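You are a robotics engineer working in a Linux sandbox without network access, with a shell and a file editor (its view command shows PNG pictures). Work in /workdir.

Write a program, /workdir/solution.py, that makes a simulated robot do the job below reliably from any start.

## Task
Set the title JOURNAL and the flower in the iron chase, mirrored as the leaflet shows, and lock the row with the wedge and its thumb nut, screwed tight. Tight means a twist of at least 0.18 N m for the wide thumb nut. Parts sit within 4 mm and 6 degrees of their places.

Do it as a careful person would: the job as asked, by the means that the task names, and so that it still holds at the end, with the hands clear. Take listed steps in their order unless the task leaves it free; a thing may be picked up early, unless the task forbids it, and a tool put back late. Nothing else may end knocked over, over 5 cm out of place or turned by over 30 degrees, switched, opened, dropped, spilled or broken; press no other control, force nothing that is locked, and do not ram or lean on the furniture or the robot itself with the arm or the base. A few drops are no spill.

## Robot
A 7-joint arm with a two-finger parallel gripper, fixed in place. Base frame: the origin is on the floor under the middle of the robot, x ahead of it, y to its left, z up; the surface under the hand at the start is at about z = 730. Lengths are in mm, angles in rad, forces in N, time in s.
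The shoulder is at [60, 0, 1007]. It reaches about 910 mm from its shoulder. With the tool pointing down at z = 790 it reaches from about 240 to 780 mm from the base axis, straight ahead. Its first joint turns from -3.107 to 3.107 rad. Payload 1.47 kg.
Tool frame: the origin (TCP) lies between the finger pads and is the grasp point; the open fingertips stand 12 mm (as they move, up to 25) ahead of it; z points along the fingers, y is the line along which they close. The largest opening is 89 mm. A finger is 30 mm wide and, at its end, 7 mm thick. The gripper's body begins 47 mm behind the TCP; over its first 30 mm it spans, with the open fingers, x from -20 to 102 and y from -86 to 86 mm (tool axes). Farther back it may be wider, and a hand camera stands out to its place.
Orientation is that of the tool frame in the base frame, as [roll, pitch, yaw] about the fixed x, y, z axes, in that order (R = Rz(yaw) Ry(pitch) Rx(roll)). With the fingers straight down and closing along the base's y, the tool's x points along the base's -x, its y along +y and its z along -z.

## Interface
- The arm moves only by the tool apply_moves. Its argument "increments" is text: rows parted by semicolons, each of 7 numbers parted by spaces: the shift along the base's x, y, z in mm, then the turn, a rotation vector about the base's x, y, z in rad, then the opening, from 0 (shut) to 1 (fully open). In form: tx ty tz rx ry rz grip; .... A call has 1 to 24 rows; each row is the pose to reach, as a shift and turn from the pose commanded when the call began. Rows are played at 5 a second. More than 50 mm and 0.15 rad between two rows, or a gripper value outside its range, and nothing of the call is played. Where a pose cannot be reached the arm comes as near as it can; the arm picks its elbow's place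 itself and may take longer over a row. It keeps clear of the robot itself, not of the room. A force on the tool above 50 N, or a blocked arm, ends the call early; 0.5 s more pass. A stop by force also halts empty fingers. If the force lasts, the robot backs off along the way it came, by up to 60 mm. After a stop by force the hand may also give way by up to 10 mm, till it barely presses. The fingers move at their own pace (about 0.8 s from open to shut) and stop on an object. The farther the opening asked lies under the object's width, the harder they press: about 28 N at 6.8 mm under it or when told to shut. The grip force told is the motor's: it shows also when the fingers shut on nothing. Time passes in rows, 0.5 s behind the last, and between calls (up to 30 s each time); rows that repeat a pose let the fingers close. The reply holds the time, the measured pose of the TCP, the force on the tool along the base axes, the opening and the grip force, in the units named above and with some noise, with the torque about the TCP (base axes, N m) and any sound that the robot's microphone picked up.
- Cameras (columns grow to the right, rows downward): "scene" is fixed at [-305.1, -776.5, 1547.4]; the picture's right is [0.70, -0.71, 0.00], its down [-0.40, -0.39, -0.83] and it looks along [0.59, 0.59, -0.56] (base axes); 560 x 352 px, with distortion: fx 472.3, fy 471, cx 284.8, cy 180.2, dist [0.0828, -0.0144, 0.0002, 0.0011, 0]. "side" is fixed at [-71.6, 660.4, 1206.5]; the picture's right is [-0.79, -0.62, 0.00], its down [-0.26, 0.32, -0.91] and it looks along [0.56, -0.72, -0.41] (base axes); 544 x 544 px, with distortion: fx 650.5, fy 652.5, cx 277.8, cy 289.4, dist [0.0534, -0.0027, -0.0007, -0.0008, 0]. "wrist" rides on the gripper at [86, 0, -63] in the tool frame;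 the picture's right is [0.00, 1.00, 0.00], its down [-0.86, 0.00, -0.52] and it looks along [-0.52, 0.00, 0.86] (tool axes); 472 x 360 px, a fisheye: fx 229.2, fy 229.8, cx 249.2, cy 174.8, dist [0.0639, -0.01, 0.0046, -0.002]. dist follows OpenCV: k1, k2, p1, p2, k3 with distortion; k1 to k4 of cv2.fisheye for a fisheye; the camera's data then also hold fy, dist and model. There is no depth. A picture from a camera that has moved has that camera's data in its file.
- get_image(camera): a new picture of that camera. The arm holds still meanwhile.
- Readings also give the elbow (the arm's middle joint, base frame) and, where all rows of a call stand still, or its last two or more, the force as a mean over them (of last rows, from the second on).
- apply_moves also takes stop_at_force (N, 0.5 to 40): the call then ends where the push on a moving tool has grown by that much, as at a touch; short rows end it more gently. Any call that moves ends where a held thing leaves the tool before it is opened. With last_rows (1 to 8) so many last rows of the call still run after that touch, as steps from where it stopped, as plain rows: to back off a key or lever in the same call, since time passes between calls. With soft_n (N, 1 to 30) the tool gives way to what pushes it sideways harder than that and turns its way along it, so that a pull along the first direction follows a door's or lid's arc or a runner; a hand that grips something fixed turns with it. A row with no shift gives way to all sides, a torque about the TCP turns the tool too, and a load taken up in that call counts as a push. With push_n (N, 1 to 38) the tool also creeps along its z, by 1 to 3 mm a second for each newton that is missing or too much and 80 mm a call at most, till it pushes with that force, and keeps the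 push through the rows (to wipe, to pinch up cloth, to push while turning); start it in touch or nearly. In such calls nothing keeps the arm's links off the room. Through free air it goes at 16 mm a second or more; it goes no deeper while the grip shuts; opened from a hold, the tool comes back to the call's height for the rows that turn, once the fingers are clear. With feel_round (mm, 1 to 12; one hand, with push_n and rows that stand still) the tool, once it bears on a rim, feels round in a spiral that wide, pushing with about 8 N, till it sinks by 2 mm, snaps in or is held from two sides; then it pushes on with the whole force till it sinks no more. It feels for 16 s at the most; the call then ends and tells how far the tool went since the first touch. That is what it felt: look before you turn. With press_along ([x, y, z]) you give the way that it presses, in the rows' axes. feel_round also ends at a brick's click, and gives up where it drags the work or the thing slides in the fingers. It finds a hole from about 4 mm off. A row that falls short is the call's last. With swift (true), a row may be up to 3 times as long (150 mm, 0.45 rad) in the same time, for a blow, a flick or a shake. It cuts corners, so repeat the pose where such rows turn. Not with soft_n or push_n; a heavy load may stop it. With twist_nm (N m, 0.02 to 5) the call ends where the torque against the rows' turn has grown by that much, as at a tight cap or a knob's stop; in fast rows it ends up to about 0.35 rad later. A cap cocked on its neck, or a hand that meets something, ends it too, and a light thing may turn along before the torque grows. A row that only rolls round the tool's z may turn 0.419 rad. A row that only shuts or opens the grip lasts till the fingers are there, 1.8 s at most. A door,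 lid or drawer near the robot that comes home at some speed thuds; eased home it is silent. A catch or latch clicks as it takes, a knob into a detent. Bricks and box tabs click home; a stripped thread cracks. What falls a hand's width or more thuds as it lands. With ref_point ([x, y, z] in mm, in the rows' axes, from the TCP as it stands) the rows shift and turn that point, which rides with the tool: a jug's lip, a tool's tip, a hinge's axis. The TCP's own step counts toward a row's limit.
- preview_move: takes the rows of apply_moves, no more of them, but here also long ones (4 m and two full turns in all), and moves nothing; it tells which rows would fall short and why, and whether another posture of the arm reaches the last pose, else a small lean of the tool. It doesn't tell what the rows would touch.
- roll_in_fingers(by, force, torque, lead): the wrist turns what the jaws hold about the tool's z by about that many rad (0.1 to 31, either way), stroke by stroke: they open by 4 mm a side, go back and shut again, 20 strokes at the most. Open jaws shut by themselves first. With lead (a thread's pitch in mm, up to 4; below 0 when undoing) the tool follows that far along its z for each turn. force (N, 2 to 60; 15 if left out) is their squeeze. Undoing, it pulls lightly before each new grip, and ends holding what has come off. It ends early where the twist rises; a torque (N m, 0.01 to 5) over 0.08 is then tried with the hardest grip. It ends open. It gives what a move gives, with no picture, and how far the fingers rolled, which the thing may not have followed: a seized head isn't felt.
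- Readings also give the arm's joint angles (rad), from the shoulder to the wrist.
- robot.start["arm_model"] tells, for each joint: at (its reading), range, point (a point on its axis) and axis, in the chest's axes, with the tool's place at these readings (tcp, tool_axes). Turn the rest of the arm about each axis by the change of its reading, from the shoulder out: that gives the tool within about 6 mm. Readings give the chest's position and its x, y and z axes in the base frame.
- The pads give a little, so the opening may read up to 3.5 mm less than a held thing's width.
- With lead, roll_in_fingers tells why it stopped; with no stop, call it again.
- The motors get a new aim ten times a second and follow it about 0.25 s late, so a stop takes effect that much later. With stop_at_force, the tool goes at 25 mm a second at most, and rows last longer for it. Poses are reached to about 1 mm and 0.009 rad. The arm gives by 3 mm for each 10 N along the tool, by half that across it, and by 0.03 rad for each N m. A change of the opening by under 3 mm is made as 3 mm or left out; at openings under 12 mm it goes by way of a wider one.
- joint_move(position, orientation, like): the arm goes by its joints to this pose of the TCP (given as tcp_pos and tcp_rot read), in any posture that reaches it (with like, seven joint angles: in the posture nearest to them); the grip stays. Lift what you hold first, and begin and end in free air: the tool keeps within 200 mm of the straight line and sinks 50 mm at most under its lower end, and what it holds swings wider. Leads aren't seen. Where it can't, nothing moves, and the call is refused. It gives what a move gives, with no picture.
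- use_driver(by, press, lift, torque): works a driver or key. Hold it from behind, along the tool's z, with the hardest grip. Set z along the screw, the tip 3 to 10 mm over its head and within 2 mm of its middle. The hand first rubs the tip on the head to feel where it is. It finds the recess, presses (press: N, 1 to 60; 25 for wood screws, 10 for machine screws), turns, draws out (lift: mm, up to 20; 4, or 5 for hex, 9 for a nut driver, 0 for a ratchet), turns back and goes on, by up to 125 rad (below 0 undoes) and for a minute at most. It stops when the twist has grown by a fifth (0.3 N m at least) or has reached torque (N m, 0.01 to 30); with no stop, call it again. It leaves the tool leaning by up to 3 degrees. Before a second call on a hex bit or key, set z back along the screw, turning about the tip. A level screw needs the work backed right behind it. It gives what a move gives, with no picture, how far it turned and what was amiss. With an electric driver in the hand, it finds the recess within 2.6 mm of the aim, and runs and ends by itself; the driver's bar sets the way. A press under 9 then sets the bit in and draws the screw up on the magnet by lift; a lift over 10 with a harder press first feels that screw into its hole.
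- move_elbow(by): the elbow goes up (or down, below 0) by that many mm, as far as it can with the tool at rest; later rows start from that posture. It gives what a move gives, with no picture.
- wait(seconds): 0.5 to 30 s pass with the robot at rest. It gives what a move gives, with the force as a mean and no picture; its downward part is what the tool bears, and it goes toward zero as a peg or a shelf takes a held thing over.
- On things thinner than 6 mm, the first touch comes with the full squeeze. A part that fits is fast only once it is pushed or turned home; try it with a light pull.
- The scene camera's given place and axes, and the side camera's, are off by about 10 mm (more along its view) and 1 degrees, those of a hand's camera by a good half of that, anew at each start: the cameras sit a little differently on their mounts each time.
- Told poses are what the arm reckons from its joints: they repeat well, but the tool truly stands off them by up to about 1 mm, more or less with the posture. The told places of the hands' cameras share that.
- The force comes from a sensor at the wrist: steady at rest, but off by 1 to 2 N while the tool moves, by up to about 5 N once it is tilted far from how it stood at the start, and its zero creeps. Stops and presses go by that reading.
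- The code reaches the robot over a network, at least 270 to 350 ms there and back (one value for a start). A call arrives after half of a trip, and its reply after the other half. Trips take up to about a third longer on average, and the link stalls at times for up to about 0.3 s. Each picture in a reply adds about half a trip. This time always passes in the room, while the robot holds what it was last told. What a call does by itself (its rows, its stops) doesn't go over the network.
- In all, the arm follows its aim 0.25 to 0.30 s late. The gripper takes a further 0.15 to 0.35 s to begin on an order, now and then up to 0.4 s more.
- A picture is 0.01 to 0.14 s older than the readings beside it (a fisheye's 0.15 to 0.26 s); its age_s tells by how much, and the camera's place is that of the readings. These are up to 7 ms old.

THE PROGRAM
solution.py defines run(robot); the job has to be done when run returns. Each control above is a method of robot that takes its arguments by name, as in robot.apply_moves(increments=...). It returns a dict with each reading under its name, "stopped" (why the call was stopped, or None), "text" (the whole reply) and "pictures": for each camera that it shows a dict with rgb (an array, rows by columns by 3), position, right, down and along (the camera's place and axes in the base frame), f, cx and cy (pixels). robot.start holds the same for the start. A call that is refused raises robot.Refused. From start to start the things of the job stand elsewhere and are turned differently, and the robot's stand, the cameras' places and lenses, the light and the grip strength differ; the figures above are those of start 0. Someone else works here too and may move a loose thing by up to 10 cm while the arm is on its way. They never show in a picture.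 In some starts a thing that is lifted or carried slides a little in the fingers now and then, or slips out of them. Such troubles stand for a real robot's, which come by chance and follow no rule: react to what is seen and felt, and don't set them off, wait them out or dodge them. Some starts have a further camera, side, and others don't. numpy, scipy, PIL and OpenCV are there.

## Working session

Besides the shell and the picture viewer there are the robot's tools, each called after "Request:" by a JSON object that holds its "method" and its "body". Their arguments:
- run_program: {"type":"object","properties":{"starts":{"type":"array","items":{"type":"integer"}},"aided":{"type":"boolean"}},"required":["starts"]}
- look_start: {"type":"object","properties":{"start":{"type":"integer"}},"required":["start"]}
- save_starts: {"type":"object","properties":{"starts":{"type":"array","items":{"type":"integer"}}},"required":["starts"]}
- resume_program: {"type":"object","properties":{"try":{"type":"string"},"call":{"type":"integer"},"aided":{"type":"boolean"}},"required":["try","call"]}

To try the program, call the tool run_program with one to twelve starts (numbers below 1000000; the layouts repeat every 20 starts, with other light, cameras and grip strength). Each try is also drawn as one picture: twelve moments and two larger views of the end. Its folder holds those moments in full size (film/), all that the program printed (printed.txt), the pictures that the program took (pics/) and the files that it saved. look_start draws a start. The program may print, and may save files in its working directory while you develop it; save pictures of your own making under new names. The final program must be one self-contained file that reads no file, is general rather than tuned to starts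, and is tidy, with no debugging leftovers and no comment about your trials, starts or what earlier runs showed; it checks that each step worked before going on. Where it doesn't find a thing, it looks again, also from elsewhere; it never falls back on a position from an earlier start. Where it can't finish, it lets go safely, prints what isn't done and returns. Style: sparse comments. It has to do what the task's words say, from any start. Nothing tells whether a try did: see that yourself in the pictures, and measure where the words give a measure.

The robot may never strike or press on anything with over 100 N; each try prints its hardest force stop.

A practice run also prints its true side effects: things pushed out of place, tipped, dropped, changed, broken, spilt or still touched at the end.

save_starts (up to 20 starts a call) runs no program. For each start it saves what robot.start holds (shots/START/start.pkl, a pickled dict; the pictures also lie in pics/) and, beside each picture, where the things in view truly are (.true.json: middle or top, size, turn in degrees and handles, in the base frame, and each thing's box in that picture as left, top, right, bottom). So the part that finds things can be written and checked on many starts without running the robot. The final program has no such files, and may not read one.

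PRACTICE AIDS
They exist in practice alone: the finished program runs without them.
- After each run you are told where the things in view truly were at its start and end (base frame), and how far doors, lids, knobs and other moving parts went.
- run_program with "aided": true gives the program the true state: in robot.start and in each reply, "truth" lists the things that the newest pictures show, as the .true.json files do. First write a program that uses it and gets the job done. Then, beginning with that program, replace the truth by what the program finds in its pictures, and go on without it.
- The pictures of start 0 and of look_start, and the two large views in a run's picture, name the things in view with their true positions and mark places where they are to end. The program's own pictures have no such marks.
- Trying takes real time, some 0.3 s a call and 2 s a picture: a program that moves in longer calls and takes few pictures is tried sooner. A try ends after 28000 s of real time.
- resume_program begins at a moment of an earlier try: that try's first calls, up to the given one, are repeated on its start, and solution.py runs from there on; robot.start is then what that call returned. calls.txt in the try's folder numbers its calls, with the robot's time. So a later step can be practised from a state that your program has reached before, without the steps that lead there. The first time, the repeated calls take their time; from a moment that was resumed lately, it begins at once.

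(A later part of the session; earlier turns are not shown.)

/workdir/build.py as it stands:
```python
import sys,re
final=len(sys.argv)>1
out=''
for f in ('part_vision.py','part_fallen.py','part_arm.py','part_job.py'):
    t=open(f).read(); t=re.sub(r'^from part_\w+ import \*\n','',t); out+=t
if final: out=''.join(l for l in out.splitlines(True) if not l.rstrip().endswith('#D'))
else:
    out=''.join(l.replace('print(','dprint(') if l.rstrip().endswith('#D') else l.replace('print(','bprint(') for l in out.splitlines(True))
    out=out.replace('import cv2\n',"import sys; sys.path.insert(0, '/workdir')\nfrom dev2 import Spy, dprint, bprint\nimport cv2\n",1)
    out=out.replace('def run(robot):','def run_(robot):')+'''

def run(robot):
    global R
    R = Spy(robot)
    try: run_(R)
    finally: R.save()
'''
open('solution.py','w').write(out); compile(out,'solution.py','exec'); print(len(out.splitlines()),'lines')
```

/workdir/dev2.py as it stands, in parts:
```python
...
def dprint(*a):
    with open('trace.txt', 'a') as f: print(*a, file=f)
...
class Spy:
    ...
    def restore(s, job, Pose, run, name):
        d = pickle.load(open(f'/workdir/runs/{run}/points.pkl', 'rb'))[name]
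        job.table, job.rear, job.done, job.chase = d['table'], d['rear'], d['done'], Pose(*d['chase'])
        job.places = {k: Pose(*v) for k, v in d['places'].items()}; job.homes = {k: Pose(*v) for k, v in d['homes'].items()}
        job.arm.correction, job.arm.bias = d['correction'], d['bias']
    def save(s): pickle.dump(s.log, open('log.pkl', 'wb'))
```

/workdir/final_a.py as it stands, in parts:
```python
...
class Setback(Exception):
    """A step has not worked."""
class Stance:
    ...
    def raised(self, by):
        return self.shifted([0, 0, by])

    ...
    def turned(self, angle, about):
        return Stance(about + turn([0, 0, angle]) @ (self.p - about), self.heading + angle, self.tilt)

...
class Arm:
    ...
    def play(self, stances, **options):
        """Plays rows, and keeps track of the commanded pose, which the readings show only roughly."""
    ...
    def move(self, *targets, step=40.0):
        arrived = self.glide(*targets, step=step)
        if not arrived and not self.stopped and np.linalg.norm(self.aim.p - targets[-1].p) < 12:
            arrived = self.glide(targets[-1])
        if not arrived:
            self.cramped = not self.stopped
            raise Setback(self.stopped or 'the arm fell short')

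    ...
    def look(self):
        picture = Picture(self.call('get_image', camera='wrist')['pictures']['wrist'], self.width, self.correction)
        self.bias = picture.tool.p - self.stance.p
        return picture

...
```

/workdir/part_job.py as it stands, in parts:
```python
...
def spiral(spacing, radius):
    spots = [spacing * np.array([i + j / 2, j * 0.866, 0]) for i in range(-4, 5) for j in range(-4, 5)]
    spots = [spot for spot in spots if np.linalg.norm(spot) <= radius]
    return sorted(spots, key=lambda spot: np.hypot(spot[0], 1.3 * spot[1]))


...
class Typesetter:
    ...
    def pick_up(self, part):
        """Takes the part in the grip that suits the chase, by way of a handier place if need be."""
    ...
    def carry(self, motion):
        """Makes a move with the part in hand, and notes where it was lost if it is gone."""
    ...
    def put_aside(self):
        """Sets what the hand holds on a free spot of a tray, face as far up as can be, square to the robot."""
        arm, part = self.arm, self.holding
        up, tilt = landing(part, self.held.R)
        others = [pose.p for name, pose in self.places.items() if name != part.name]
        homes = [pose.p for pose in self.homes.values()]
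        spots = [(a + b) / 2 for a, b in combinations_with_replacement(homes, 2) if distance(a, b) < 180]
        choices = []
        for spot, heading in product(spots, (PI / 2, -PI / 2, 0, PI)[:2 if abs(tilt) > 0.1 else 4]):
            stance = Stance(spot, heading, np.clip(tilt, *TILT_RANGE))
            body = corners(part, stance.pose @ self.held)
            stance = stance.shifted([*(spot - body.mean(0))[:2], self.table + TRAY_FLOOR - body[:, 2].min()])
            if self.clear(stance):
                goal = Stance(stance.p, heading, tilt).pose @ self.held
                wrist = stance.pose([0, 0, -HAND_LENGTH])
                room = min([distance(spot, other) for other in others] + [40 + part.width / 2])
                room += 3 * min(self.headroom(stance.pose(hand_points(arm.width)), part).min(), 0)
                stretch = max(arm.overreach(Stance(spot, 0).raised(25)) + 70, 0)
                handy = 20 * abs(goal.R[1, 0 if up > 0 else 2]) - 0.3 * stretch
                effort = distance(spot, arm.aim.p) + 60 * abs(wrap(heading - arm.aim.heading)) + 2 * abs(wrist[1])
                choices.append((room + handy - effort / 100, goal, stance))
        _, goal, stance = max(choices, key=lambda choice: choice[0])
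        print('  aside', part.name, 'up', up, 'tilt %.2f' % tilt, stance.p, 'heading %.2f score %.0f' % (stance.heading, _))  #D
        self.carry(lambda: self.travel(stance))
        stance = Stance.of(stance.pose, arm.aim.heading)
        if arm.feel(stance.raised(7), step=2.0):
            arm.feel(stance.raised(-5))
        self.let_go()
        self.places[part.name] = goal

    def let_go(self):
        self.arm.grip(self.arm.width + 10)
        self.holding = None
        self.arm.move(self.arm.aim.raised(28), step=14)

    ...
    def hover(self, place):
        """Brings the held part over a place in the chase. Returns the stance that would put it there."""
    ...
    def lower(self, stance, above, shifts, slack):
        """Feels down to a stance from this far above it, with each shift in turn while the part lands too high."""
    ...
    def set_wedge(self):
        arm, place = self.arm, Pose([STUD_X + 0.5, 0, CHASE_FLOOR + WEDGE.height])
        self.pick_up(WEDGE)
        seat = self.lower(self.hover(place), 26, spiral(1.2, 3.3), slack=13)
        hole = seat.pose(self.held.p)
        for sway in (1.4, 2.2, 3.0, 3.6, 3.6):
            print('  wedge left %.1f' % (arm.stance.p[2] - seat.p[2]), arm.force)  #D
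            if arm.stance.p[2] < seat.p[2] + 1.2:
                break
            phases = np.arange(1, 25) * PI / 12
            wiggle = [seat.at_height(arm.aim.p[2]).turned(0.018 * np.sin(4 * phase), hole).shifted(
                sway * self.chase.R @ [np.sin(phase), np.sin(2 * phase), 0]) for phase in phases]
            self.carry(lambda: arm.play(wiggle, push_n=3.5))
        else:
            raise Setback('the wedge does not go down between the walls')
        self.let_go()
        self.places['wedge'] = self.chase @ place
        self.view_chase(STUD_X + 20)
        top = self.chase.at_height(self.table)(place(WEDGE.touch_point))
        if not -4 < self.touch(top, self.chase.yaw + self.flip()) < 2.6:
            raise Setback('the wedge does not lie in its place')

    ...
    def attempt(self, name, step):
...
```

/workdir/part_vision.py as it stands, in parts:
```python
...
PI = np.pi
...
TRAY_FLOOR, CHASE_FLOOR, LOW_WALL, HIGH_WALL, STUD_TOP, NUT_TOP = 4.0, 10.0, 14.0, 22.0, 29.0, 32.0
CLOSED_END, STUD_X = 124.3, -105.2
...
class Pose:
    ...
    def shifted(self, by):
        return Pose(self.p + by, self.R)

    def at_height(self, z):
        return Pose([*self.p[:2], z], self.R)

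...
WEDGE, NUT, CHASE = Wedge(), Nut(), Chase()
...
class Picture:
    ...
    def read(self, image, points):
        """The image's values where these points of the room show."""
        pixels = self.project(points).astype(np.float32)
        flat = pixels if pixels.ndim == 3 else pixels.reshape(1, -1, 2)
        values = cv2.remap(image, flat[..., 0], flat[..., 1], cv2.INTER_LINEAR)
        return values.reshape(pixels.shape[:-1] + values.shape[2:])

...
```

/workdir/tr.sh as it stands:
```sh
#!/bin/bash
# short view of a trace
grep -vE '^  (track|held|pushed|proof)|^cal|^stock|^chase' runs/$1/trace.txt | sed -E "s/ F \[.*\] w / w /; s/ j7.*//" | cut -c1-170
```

```bash
cd /workdir; for s in 55 58 59 60 61 62 63 64; do echo $s touch $(grep touch runs/033_start$s/trace.txt | awk '{print $2}') '| left' $(grep 'wedge left' runs/033_start$s/trace.txt | awk '{print $3}') '|' $(grep 'nut felt' runs/033_start$s/trace.txt | sed -E 's/.* w ([0-9.]*) .*/\1/') '|' $(grep -c fallen runs/033_start$s/trace.txt); done; sed -n '/STEP wedge/,/STEP nut/p' runs/033_start55/trace.txt | sed -E "s/ j7.*//" | cut -c1-170;  ./tr.sh 033_start62 | grep -vE 'gripped|lower|row' | cut -c1-150 | head -50
```

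```text
55 touch -0.2 0.1 0.2 -0.0 0.1 | left 7.6 3.4 3.4 3.7 3.6 7.9 -0.4 | 26.0 | 0
58 touch -0.3 -0.4 | left -0.3 | 25.7 | 0
59 touch -1.3 -1.3 | left 0.1 | 25.5 | 0
60 touch 0.1 -0.0 | left -0.4 | 25.5 | 0
61 touch 0.2 0.4 | left -0.3 | 25.6 | 0
62 touch -1.8 -1.5 | left 0.2 | 25.2 | 0
63 touch -0.4 0.0 | left -0.1 | 25.7 | 0
64 touch -0.3 -0.8 | left 0.3 | 25.6 | 0
== STEP wedge n 256
  seen wedge [423.23 298.86   2.43] [0.22 0.31 1.57] [0.01 1.12 1.57] 0.001
  grip wedge axis 1 suits True [ 0.   0.  -0.5] heading 1.43 tilt 0.00 cost 0.00
264 gripped wedge t 604.6 p [422.3, 287.3, 765.1] [3.14, 0.002, 1.431] F [0.1, -0.5, 1.1] T [0.05, 0.02, 0.01] w 30.0 28.0
  held wedge [0.   0.   0.19] lean 0.002 share 0.88 n 268 0
  track [-0.2  -0.04  0.33] 0.0003 1.00
  lower 0 left 7.6 [ 0.5 -0.3  0.4]
  wedge left 7.6 [ 0.5 -0.3  0.4]
  wedge left 3.4 [0.9 0.3 0.9]
  wedge left 3.4 [ 1.5 -1.2  0.7]
  wedge left 3.7 [ 0.3 -0.7  0.1]
  wedge left 3.6 [0.1 0.2 0.5]
wedge: the wedge does not go down between the walls
276 SETBACK t 654.0 p [414.6, -42.6, 774.1] [3.14, -0.004, -2.833] F [-0.1, -0.2, 0.5] T [0.03, 0.0, 0.01] w 30.0 27.2
  aside wedge up 1 tilt 0.00 [480.58 204.12 765.01] heading -1.57 score 83
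  seen wedge [480.55 190.94   3.95] [-0.17 -0.01  0.05] [ 0.17 -0.03  0.05] 0.001
  touch 0.2
  grip wedge axis 1 suits True [ 0.   0.  -0.5] heading 4.71 tilt 0.00 cost 0.00
294 gripped wedge t 694.8 p [480.8, 203.5, 764.0] [3.14, 0.0, -1.567] F [0.3, 0.1, 0.7] T [-0.01, 0.03, 0.02] w 30.0 28.7
  held wedge [ 0.  0. -0.] lean 0.002 share 0.71 n 297 0
  track [-0.01  0.43 -0.12] -0.0004 1.00
  lower 0 left 7.9 [ 0.6 -0.2  0. ]
  wedge left 7.9 [ 0.6 -0.2  0. ]
  wedge left -0.4 [-0.1 -1.6  5.2]
  track [-0.57  0.09 -0.32] -0.0010 0.98
  touch -0.0
== STEP nut n 310
== STEP survey n 0
== STEP J n 38
  seen J [ 511.37 -308.11    3.77] [-0.22 -0.01  0.23] [ 0.2  -0.19  0.23] -0.007
  grip J axis 1 suits True [0.  0.  3.5] heading -1.68 tilt 0.00 cost 0.00
== STEP O n 67
  seen O [508.37 302.02   3.34] [ 0.07 -0.11  0.66] [ 0.02 -0.46  0.66] 0.004
  grip O axis 1 suits True [0.  0.  3.5] heading -1.39 tilt 0.00 cost 0.00
== STEP U n 103
  seen U [ 390.47 -172.14    4.55] [-0.12  0.11 -0.55] [ 0.18  0.36 -0.55] -0.016
  grip U axis 1 suits True [0.  0.  3.5] heading -1.69 tilt 0.00 cost 0.00
== STEP R n 132
  seen R [479.57 414.26   3.61] [0.35 0.01 0.39] [-0.29 -0.34  0.39] -0.010
  grip R axis 1 suits True [0.  0.  3.5] heading -1.36 tilt 0.00 cost 0.00
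== STEP N n 161
  seen N [ 528.93 -193.78    3.85] [ 0.03 -0.03  0.15] [-0.05 -0.1   0.15] -0.006
  grip N axis 1 suits True [0.  0.  3.5] heading -1.66 tilt 0.00 cost 0.00
== STEP A n 190
  seen A [ 459.69 -182.74    4.11] [-0.11  0.03 -0.11] [ 0.13  0.06 -0.11] -0.002
  grip A axis 1 suits True [0.  0.  3.5] heading -1.67 tilt 0.00 cost 0.00
== STEP L n 220
  seen L [412.03 396.65   3.53] [-0.03 -0.09  0.47] [ 0.09 -0.31  0.47] -0.015
  grip L axis 1 suits True [0.  0.  3.5] heading -1.38 tilt 0.00 cost 0.00
== STEP wedge n 293
  seen wedge [351.35 351.3    1.81] [ 0.25 -0.32  2.19] [ 0.12 -1.42  2.19] -0.002
  grip wedge axis 1 suits True [ 0.   0.  -0.5] heading -1.32 tilt 0.00 cost 0.00
  wedge left 0.2 [-0.4 -0.4  0.7]
  touch -1.8
== STEP nut n 316
  seen nut [ 375.29 -269.58    4.7 ] [-0.    0.12 -0.7 ] [ 0.02  0.44 -0.7 ] -0.000
  grip nut axis 1 suits True [ 0.   0.  -2.5] heading -1.57 tilt 0.00 cost 0.00
331 turned t 696.5 p [560.7, 6.8, 786.7] [-3.134, 0.001, 1.066] w 25.2 27.3
332 caught t 698.5 p [560.6, 6.8, 786.7] [-3.134, 0.001, 1.065] w 25.2 27.3
342 nut felt t 730.8 p [563.5, 8.0, 780.6] [-3.131, -0.002, 2.562] w 25.2 26.7
393 tight after 24 t 1017.6 p [562.1, 6.4, 779.9] [-3.136, 0.005, 1.761] w 39.5 0.0
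395 tighter t 1035.0 p [562.9, 6.8, 780.0] [-3.133, 0.002, 2.203] w 39.5 0.0
  touch -1.5
== STEP last look n 405
```

```bash
cd /workdir; python3 - <<'E'
t=open('part_job.py').read()
a="turned(0.018 * np.sin(4 * phase), hole)"
assert a in t
t=t.replace(a,"turned(0.013 * sway * np.sin(4 * phase), hole)").replace("for sway in (1.4, 2.2, 3.0, 3.6, 3.6):","for sway in (1.4, 2.2, 3.0, 1.0, 1.0):")
open('part_job.py','w').write(t)
E
grep -n -A14 'def set_wedge' part_job.py; python3 build.py
```

```text
604:    def set_wedge(self):
605-        arm, place = self.arm, Pose([STUD_X + 0.5, 0, CHASE_FLOOR + WEDGE.height])
606-        self.pick_up(WEDGE)
607-        seat = self.lower(self.hover(place), 26, spiral(1.2, 3.3), slack=13)
608-        hole = seat.pose(self.held.p)
609-        for sway in (1.4, 2.2, 3.0, 1.0, 1.0):
610-            print('  wedge left %.1f' % (arm.stance.p[2] - seat.p[2]), arm.force)  #D
611-            if arm.stance.p[2] < seat.p[2] + 1.2:
612-                break
613-            phases = np.arange(1, 25) * PI / 12
614-            wiggle = [seat.at_height(arm.aim.p[2]).turned(0.013 * sway * np.sin(4 * phase), hole).shifted(
615-                sway * self.chase.R @ [np.sin(phase), np.sin(2 * phase), 0]) for phase in phases]
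616-            self.carry(lambda: arm.play(wiggle, push_n=3.5))
617-        else:
618-            raise Setback('the wedge does not go down between the walls')
1497 lines
```

```bash
cd /workdir; python3 - <<'E'
t=open('part_job.py').read()
a=t.index('    def set_wedge('); b=t.index("        self.let_go()\n        self.places['wedge']")
t=t[:a]+'''    def set_wedge(self):
        arm, place = self.arm, Pose([STUD_X + 0.7, 0, CHASE_FLOOR + WEDGE.height])
        self.pick_up(WEDGE)
        seat = self.lower(self.hover(place), 26, spiral(1.2, 3.3), slack=13)
        if arm.stance.p[2] > seat.p[2] + 6:
            # Its tail has landed on the end wall.
            arm.move(arm.aim.raised(2))
            seat = self.lower(seat.shifted(self.chase.R[:, 0]), 26, [[dx, 0, 0] for dx in (0, 0.9, 1.8)], slack=6)
        hole, sways = seat.pose(self.held.p), [1.4, 2.2, 3.0]
        while arm.stance.p[2] > seat.p[2] + 1.2:
            print('  wedge left %.1f' % (arm.stance.p[2] - seat.p[2]), arm.force)  #D
            if not sways:
                raise Setback('the wedge does not go down between the walls')
            sway, phases = sways.pop(0), np.arange(1, 25) * PI / 12
            wiggle = [seat.at_height(arm.aim.p[2]).turned(0.013 * sway * np.sin(4 * phase), hole).shifted(
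                sway * self.chase.R @ [np.sin(phase), np.sin(2 * phase), 0]) for phase in phases]
            self.carry(lambda: arm.play(wiggle, push_n=3.5))
        print('  wedge left %.1f' % (arm.stance.p[2] - seat.p[2]), arm.force)  #D
'''+t[b:]
open('part_job.py','w').write(t)
E
cat mk_test.py; cat stress.py | head -40; grep -n 'STEP wedge' runs/033_start55/trace.txt; sed -n '254,258p' runs/033_start55/calls.txt | cut -c1-120
```

```text
import sys,re,subprocess
subprocess.run(['python3','build.py'])
s=open('solution.py').read()
s=s[:s.rindex('def run(robot):')]+open(sys.argv[1]).read()
open('solution.py','w').write(s); compile(s,'s','exec')
def run(robot):
    global R
    R = Spy(robot); job = Typesetter(R); arm = job.arm
    rng = np.random.default_rng(int(abs(np.asarray(R.start['pictures']['wrist']['rgb']).sum()))); dropped = set(); hover = job.hover
    def dropping(place):
        part = job.holding
        if part.name in dropped: return hover(place)
        dropped.add(part.name)
        end = Stance.of(job.chase @ place @ job.held.inverse(), arm.aim.heading)
        way = distance(end.p, arm.aim.p); d = min(way, rng.choice([rng.uniform(0, 20), rng.uniform(15, 60), rng.uniform(40, way)], p=[.35, .45, .2]))
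        st = end.toward(Stance(arm.aim.p, end.heading + rng.normal(0, .02) * way / 10), d / way)
        if not job.clear(st): st = Stance(st.p, end.heading)
        job.carry(lambda: job.travel(st))
        arm.grip(arm.width + 15); job.carry(lambda: arm.grip(0))
    job.hover = dropping
    import builtins; globals()['bprint'] = lambda *a: dprint(*a) if 'slipped' in str(a) else (builtins.print(*a), dprint(*a))
    try: print(job.work())
    finally: R.save()
99:== STEP wedge n 256
254 584.3 s apply_moves
255 586.0 s apply_moves
256 586.5 s get_image
257 592.3 s apply_moves
258 595.2 s apply_moves
```

```bash
cd /workdir; cat > wtest.py <<'E'
def run(robot):
    global R
    R = Spy(robot); job = Typesetter(R); arm = job.arm
    R.restore(job, Pose, '033_start55', 'wedge'); hover = job.hover
    try:
        for dx, dy in [(0, 0), (-1.5, 0), (-0.8, 0.8), (1.2, 0), (0, -1.2), (0, 1.2), (-1.2, -1.0), (1, 1)]:
            job.hover = lambda place: hover(place.shifted([dx, dy, 0]))
            dprint('== OFFSET', dx, dy)
            job.attempt('wedge', job.set_wedge); dprint(R.rel('wedge'), R.th['chase']['centre'], R.th['chase']['yaw'])
            job.pick_up(WEDGE); job.put_aside()
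    finally: R.save()
E
python3 mk_test.py wtest.py
```

```text
1500 lines
```

Request:
{"method": "resume_program", "body": {"try": "033_start55", "call": 256, "aided": true}}

```text
start 55: the program ran to its end; ended at 2053 s after 620 calls; force stops 0; side effects: none; picture: runs/034_start55/film.png
truly, at the start (base frame, mm): iron type chase middle [502.0, -14.0, 744.0], turned 18.0 degrees; letter j block middle [551.0, -444.0, 746.0], turned -91.0 degrees; letter o block middle [550.0, 195.0, 746.0], turned -102.0 degrees; letter u block middle [420.0, -318.0, 746.0], turned -92.0 degrees; letter r block middle [567.0, 310.0, 746.0], turned -100.0 degrees; letter n block middle [560.0, -328.0, 746.0], turned -90.0 degrees; letter a block middle [490.0, -323.0, 746.0], turned -91.0 degrees; letter l block middle [497.0, 320.0, 746.0], turned -102.0 degrees; flower ornament block middle [481.0, 205.0, 746.0], turned -96.0 degrees; dark wooden wedge middle [422.0, 289.0, 740.0], turned -98.0 degrees; wide thumb nut middle [413.0, -416.0, 739.0], turned -94.0 degrees; letter e block middle [558.0, 252.0, 746.0], turned -100.0 degrees; green type tray middle [489.0, 262.0, 734.0], turned -98.0 degrees; typesetting leaflet middle [775.0, -128.0, 863.0], turned -89.0 degrees
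truly, at the end (base frame, mm): iron type chase middle [502.0, -14.0, 744.0], turned 17.0 degrees; letter j block middle [613.0, 21.0, 752.0], turned 17.0 degrees; letter o block middle [593.0, 15.0, 752.0], turned 17.0 degrees; letter u block middle [571.0, 8.0, 752.0], turned 17.0 degrees; letter r block middle [549.0, 1.0, 752.0], turned 17.0 degrees; letter n block middle [527.0, -6.0, 752.0], turned 17.0 degrees; letter a block middle [502.0, -14.0, 752.0], turned 17.0 degrees; letter l block middle [481.0, -21.0, 752.0], turned 17.0 degrees; flower ornament block middle [458.0, -28.0, 752.0], turned 17.0 degrees; dark wooden wedge middle [481.0, 204.0, 740.0], turned -90.0 degrees; wide thumb nut middle [413.0, -416.0, 739.0], turned -94.0 degrees; green type tray middle [489.0, 262.0, 734.0], turned -98.0 degrees; letter e block middle [559.0, 252.0, 746.0], turned -100.0 degrees; typesetting leaflet middle [775.0, -128.0, 863.0], turned -89.0 degrees
wedge: the wedge does not go down between the walls
```

```bash
cd /workdir; grep -E 'OFFSET|lower|left|touch|^\[|^wedge|fallen' runs/034_start55/trace.txt | sed -E 's/ \[[^]]*\]$//' | tr '\n' ';' | sed 's/== OFFSET/\n/g; s/  */ /g'
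```

```text
 0 0; lower 0 left 3.3; wedge left 3.3; wedge left 3.3; wedge left 3.3; wedge left 3.2;wedge: the wedge does not go down between the walls; touch -0.2; lower 0 left 0.2; wedge left 0.2; touch -0.1;[-92.35 0.56 746. -1. 0. ] [502.0, -14.0, 744.0] 18.0; fallen wedge 0.73 [414. -42.53 746.87] glyph 0.50 up 1.00 [[414.0, -42.0, 746.0], 0] n 65; touch -0.6;
 -1.5 0; touch 1.2; lower 0 left 19.1; lower 1 left 19.5; lower 2 left 8.3; lower 0 left 0.4; wedge left 0.4; touch -0.2;[-92.35 0.56 746. -1. 0. ] [502.0, -14.0, 744.0] 18.0; fallen wedge 0.75 [412.76 -43.18 747.14] glyph 0.50 up 1.00 [[414.0, -42.0, 746.0], 0] n 140; touch -1.6;
 -0.8 0.8; touch -0.7; lower 0 left 4.6; wedge left 4.6; wedge left 0.6; touch -0.3;[-92.35 0.56 746. 0. 0. ] [502.0, -14.0, 744.0] 18.0; fallen wedge 0.72 [413.95 -41.95 746.73] glyph 0.50 up 1.00 [[414.0, -42.0, 746.0], 0] n 212; touch 0.1;
 1.2 0; touch 0.0; lower 0 left 17.7; lower 1 left 17.7; lower 2 left 18.7; lower 3 left 3.7; wedge left 3.7; wedge left -0.4; touch -0.1;[-92.35 0.56 746. -1. 0. ] [502.0, -14.0, 744.0] 18.0; fallen wedge 0.72 [413.52 -42.2 746.9 ] glyph 0.50 up 1.00 [[414.0, -42.0, 746.0], 0] n 287; touch 0.3;
 0 -1.2; touch -0.5; lower 0 left 18.2; lower 1 left 8.2; lower 0 left 7.9; lower 1 left 4.0; wedge left 4.0; wedge left -0.0; touch -0.3;[-92.34 -1.05 746. 0. 0. ] [502.0, -14.0, 744.0] 17.0; fallen wedge 0.73 [413.32 -42.47 746.49] glyph 0.50 up 1.00 [[414.0, -42.0, 746.0], 0] n 363; touch -1.7;
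 0 1.2; touch -1.9; lower 0 left 18.6; lower 1 left 19.1; lower 2 left 19.3; lower 3 left 19.3; lower 4 left 0.4; wedge left 0.4; touch -0.2;[-92.34 -1.05 746. 0. 0. ] [502.0, -14.0, 744.0] 17.0; fallen wedge 0.73 [413.42 -42.41 746.39] glyph 0.50 up 1.00 [[414.0, -42.0, 746.0], 0] n 442; touch -1.3;
 -1.2 -1.0; touch -1.5; lower 0 left 4.2; wedge left 4.2; wedge left 0.1; touch -0.5;[-93.3 -0.76 746. 0. 0. ] [502.0, -14.0, 744.0] 17.0; fallen wedge 0.76 [412.82 -42.5 747. ] glyph 0.50 up 1.00 [[413.0, -42.0, 746.0], 0] n 514; touch -0.6;
 1 1; touch -0.1; lower 0 left 18.8; lower 1 left 3.9; wedge left 3.9; wedge left 3.9; wedge left 1.1; touch -0.0;[-92.05 -0.09 746. 0. 0. ] [502.0, -14.0, 744.0] 17.0; fallen wedge 0.72 [412.46 -42.24 746.81] glyph 0.50 up 1.00 [[414.0, -41.0, 746.0], 0] n 588; touch -0.6;
```

```bash
cd /workdir; cat > wtest2.py <<'E'
def run(robot):
    global R
    R = Spy(robot); job = Typesetter(R); arm = job.arm
    R.restore(job, Pose, '033_start55', 'wedge'); play = arm.play
    def spy(rows, **o):
        if 'push_n' in o:
            arm.look(); R.say('before wiggle'); dprint(R.th['wedge'], R.th['chase'])
        return play(rows, **o)
    arm.play = spy
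    try:
        job.set_wedge()
    except Setback as e: dprint(e); arm.look(); dprint(R.th['wedge'], R.th['chase'])
    finally: R.save()
E
python3 mk_test.py wtest2.py
```

```text
1500 lines
```

Request:
{"method": "resume_program", "body": {"try": "033_start55", "call": 256, "aided": true}}

```text
start 55: the program ran to its end; ended at 611 s after 12 calls; force stops 0; side effects: none; picture: runs/035_start55/film.png
truly, at the start (base frame, mm): iron type chase middle [502.0, -14.0, 744.0], turned 18.0 degrees; letter j block middle [551.0, -444.0, 746.0], turned -91.0 degrees; letter o block middle [550.0, 195.0, 746.0], turned -102.0 degrees; letter u block middle [420.0, -318.0, 746.0], turned -92.0 degrees; letter r block middle [567.0, 310.0, 746.0], turned -100.0 degrees; letter n block middle [560.0, -328.0, 746.0], turned -90.0 degrees; letter a block middle [490.0, -323.0, 746.0], turned -91.0 degrees; letter l block middle [497.0, 320.0, 746.0], turned -102.0 degrees; flower ornament block middle [481.0, 205.0, 746.0], turned -96.0 degrees; dark wooden wedge middle [422.0, 289.0, 740.0], turned -98.0 degrees; wide thumb nut middle [413.0, -416.0, 739.0], turned -94.0 degrees; letter e block middle [558.0, 252.0, 746.0], turned -100.0 degrees; green type tray middle [489.0, 262.0, 734.0], turned -98.0 degrees; typesetting leaflet middle [775.0, -128.0, 863.0], turned -89.0 degrees
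truly, at the end (base frame, mm): iron type chase middle [502.0, -14.0, 744.0], turned 18.0 degrees; letter j block middle [613.0, 21.0, 752.0], turned 18.0 degrees; letter o block middle [593.0, 15.0, 752.0], turned 18.0 degrees; letter u block middle [571.0, 8.0, 752.0], turned 18.0 degrees; letter r block middle [550.0, 1.0, 752.0], turned 18.0 degrees; letter n block middle [527.0, -6.0, 752.0], turned 18.0 degrees; letter a block middle [503.0, -14.0, 752.0], turned 18.0 degrees; letter l block middle [481.0, -22.0, 752.0], turned 17.0 degrees; flower ornament block middle [458.0, -28.0, 752.0], turned 18.0 degrees; dark wooden wedge middle [425.0, 209.0, 740.0], turned -147.0 degrees; wide thumb nut middle [413.0, -416.0, 739.0], turned -94.0 degrees; green type tray middle [489.0, 262.0, 734.0], turned -98.0 degrees; letter e block middle [558.0, 252.0, 746.0], turned -100.0 degrees
```

```bash
cd /workdir; cut -c1-330 runs/035_start55/trace.txt | sed -E "s/'size': \[[^]]*\], //g; s/ j7.*//"; tail -8 runs/035_start55/all.txt | cut -c1-220
```

```text
  seen wedge [423.58 299.9    4.21] [-0.12 -0.03 -0.21] [ 0.09 -0.16 -0.21] 0.001
  grip wedge axis 1 suits True [ 0.   0.  -0.5] heading 1.43 tilt 0.00 cost 0.00
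8 gripped wedge t 604.5 p [422.0, 288.5, 765.0] [3.138, -0.002, 1.426] F [-0.1, -0.3, -0.1] T [0.03, -0.02, 0.01] w 30.0 28.1
10 NOTE t 609.3 p [420.2, 190.9, 812.1] [3.139, 0.0, 0.169] F [0.1, -0.5, 0.5] T [0.06, 0.02, 0.02] w 0.0 20.4
10 LOST wedge t 609.3 p [420.2, 190.9, 812.1] [3.139, 0.0, 0.169] F [0.1, -0.5, 0.5] T [0.06, 0.02, 0.02] w 0.0 20.4
{'name': 'dark wooden wedge', 'centre': [425.0, 209.0, 740.0], 'yaw': -147.0, 'tilt': 0, 'foot_top_z': [734.0, 746.0]}
the wedge slipped from the fingers
{'name': 'dark wooden wedge', 'centre': [425.0, 209.0, 740.0], 'yaw': -147.0, 'tilt': 0, 'foot_top_z': [734.0, 746.0]} {'name': 'iron type chase', 'centre': [502.0, -14.0, 744.0], 'yaw': 18.0, 'tilt': 0, 'foot_top_z': [730.0, 759.0]}
1 apply_moves {} 592.3 [435.7, 172.7, 834.4] [3.14, 0.0, 0.269] F [0.1, -0.4, 0.4] T [0.05, 0.02, 0.01] w 60.0 0.0 [2.269, -0.117, -1.841, 2.426, -0.18, 0.693, 0.298] 
2 apply_moves {} 595.1 [416.0, 244.9, 831.2] [3.138, 0.002, 1.435] F [-0.1, -0.1, 0.4] T [0.02, 0.0, 0.01] w 60.0 0.1 [2.423, -0.405, -1.801, 2.335, -0.574, 0.794, -0.41] 
4 apply_moves {} 597.2 [423.8, 305.6, 811.5] [3.14, 0.0, 1.433] F [0.3, -0.4, 0.4] T [0.06, 0.05, 0.01] w 60.0 0.1 [2.786, -0.538, -2.042, 2.175, -0.674, 0.822, -0.258] 
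6 apply_moves {} 599.2 [421.6, 288.8, 787.5] [3.14, -0.002, 1.433] F [-0.1, -0.4, 0.7] T [0.05, -0.02, 0.02] w 42.0 0.0 [2.772, -0.559, -2.082, 2.227, -0.735, 0.761, -0.239] 
7 apply_moves {'stop_at_force': 4} 602.7 [422.0, 288.6, 765.0] [3.139, -0.002, 1.433] F [-0.1, -0.3, 0.4] T [0.04, -0.01, 0.01] w 42.0 0.1 [2.822, -0.607, -2.15, 2.222, -0.805, 0.726, -0.197] 
8 apply_moves {} 604.5 [422.0, 288.5, 765.0] [3.138, -0.002, 1.426] F [-0.1, -0.3, -0.1] T [0.03, -0.02, 0.01] w 30.0 28.1 [2.822, -0.607, -2.15, 2.222, -0.805, 0.726, -0.19] 
9 apply_moves {} 606.4 [421.8, 288.5, 811.9] [3.138, -0.002, 1.426] F [0.0, -0.2, 0.0] T [0.02, 0.0, 0.01] w 30.0 28.3 [2.716, -0.501, -2.012, 2.225, -0.654, 0.798, -0.284] 
10 apply_moves {} 609.3 [420.2, 190.9, 812.1] [3.139, 0.0, 0.169] F [0.1, -0.5, 0.5] T [0.06, 0.02, 0.02] w 0.0 20.4 [2.489, -0.164, -2.016, 2.459, -0.257, 0.627, 0.508] stopped in row 11: the held thing left the tool; t
```

```bash
cd /workdir; python3 build.py
```

```text
1500 lines
```

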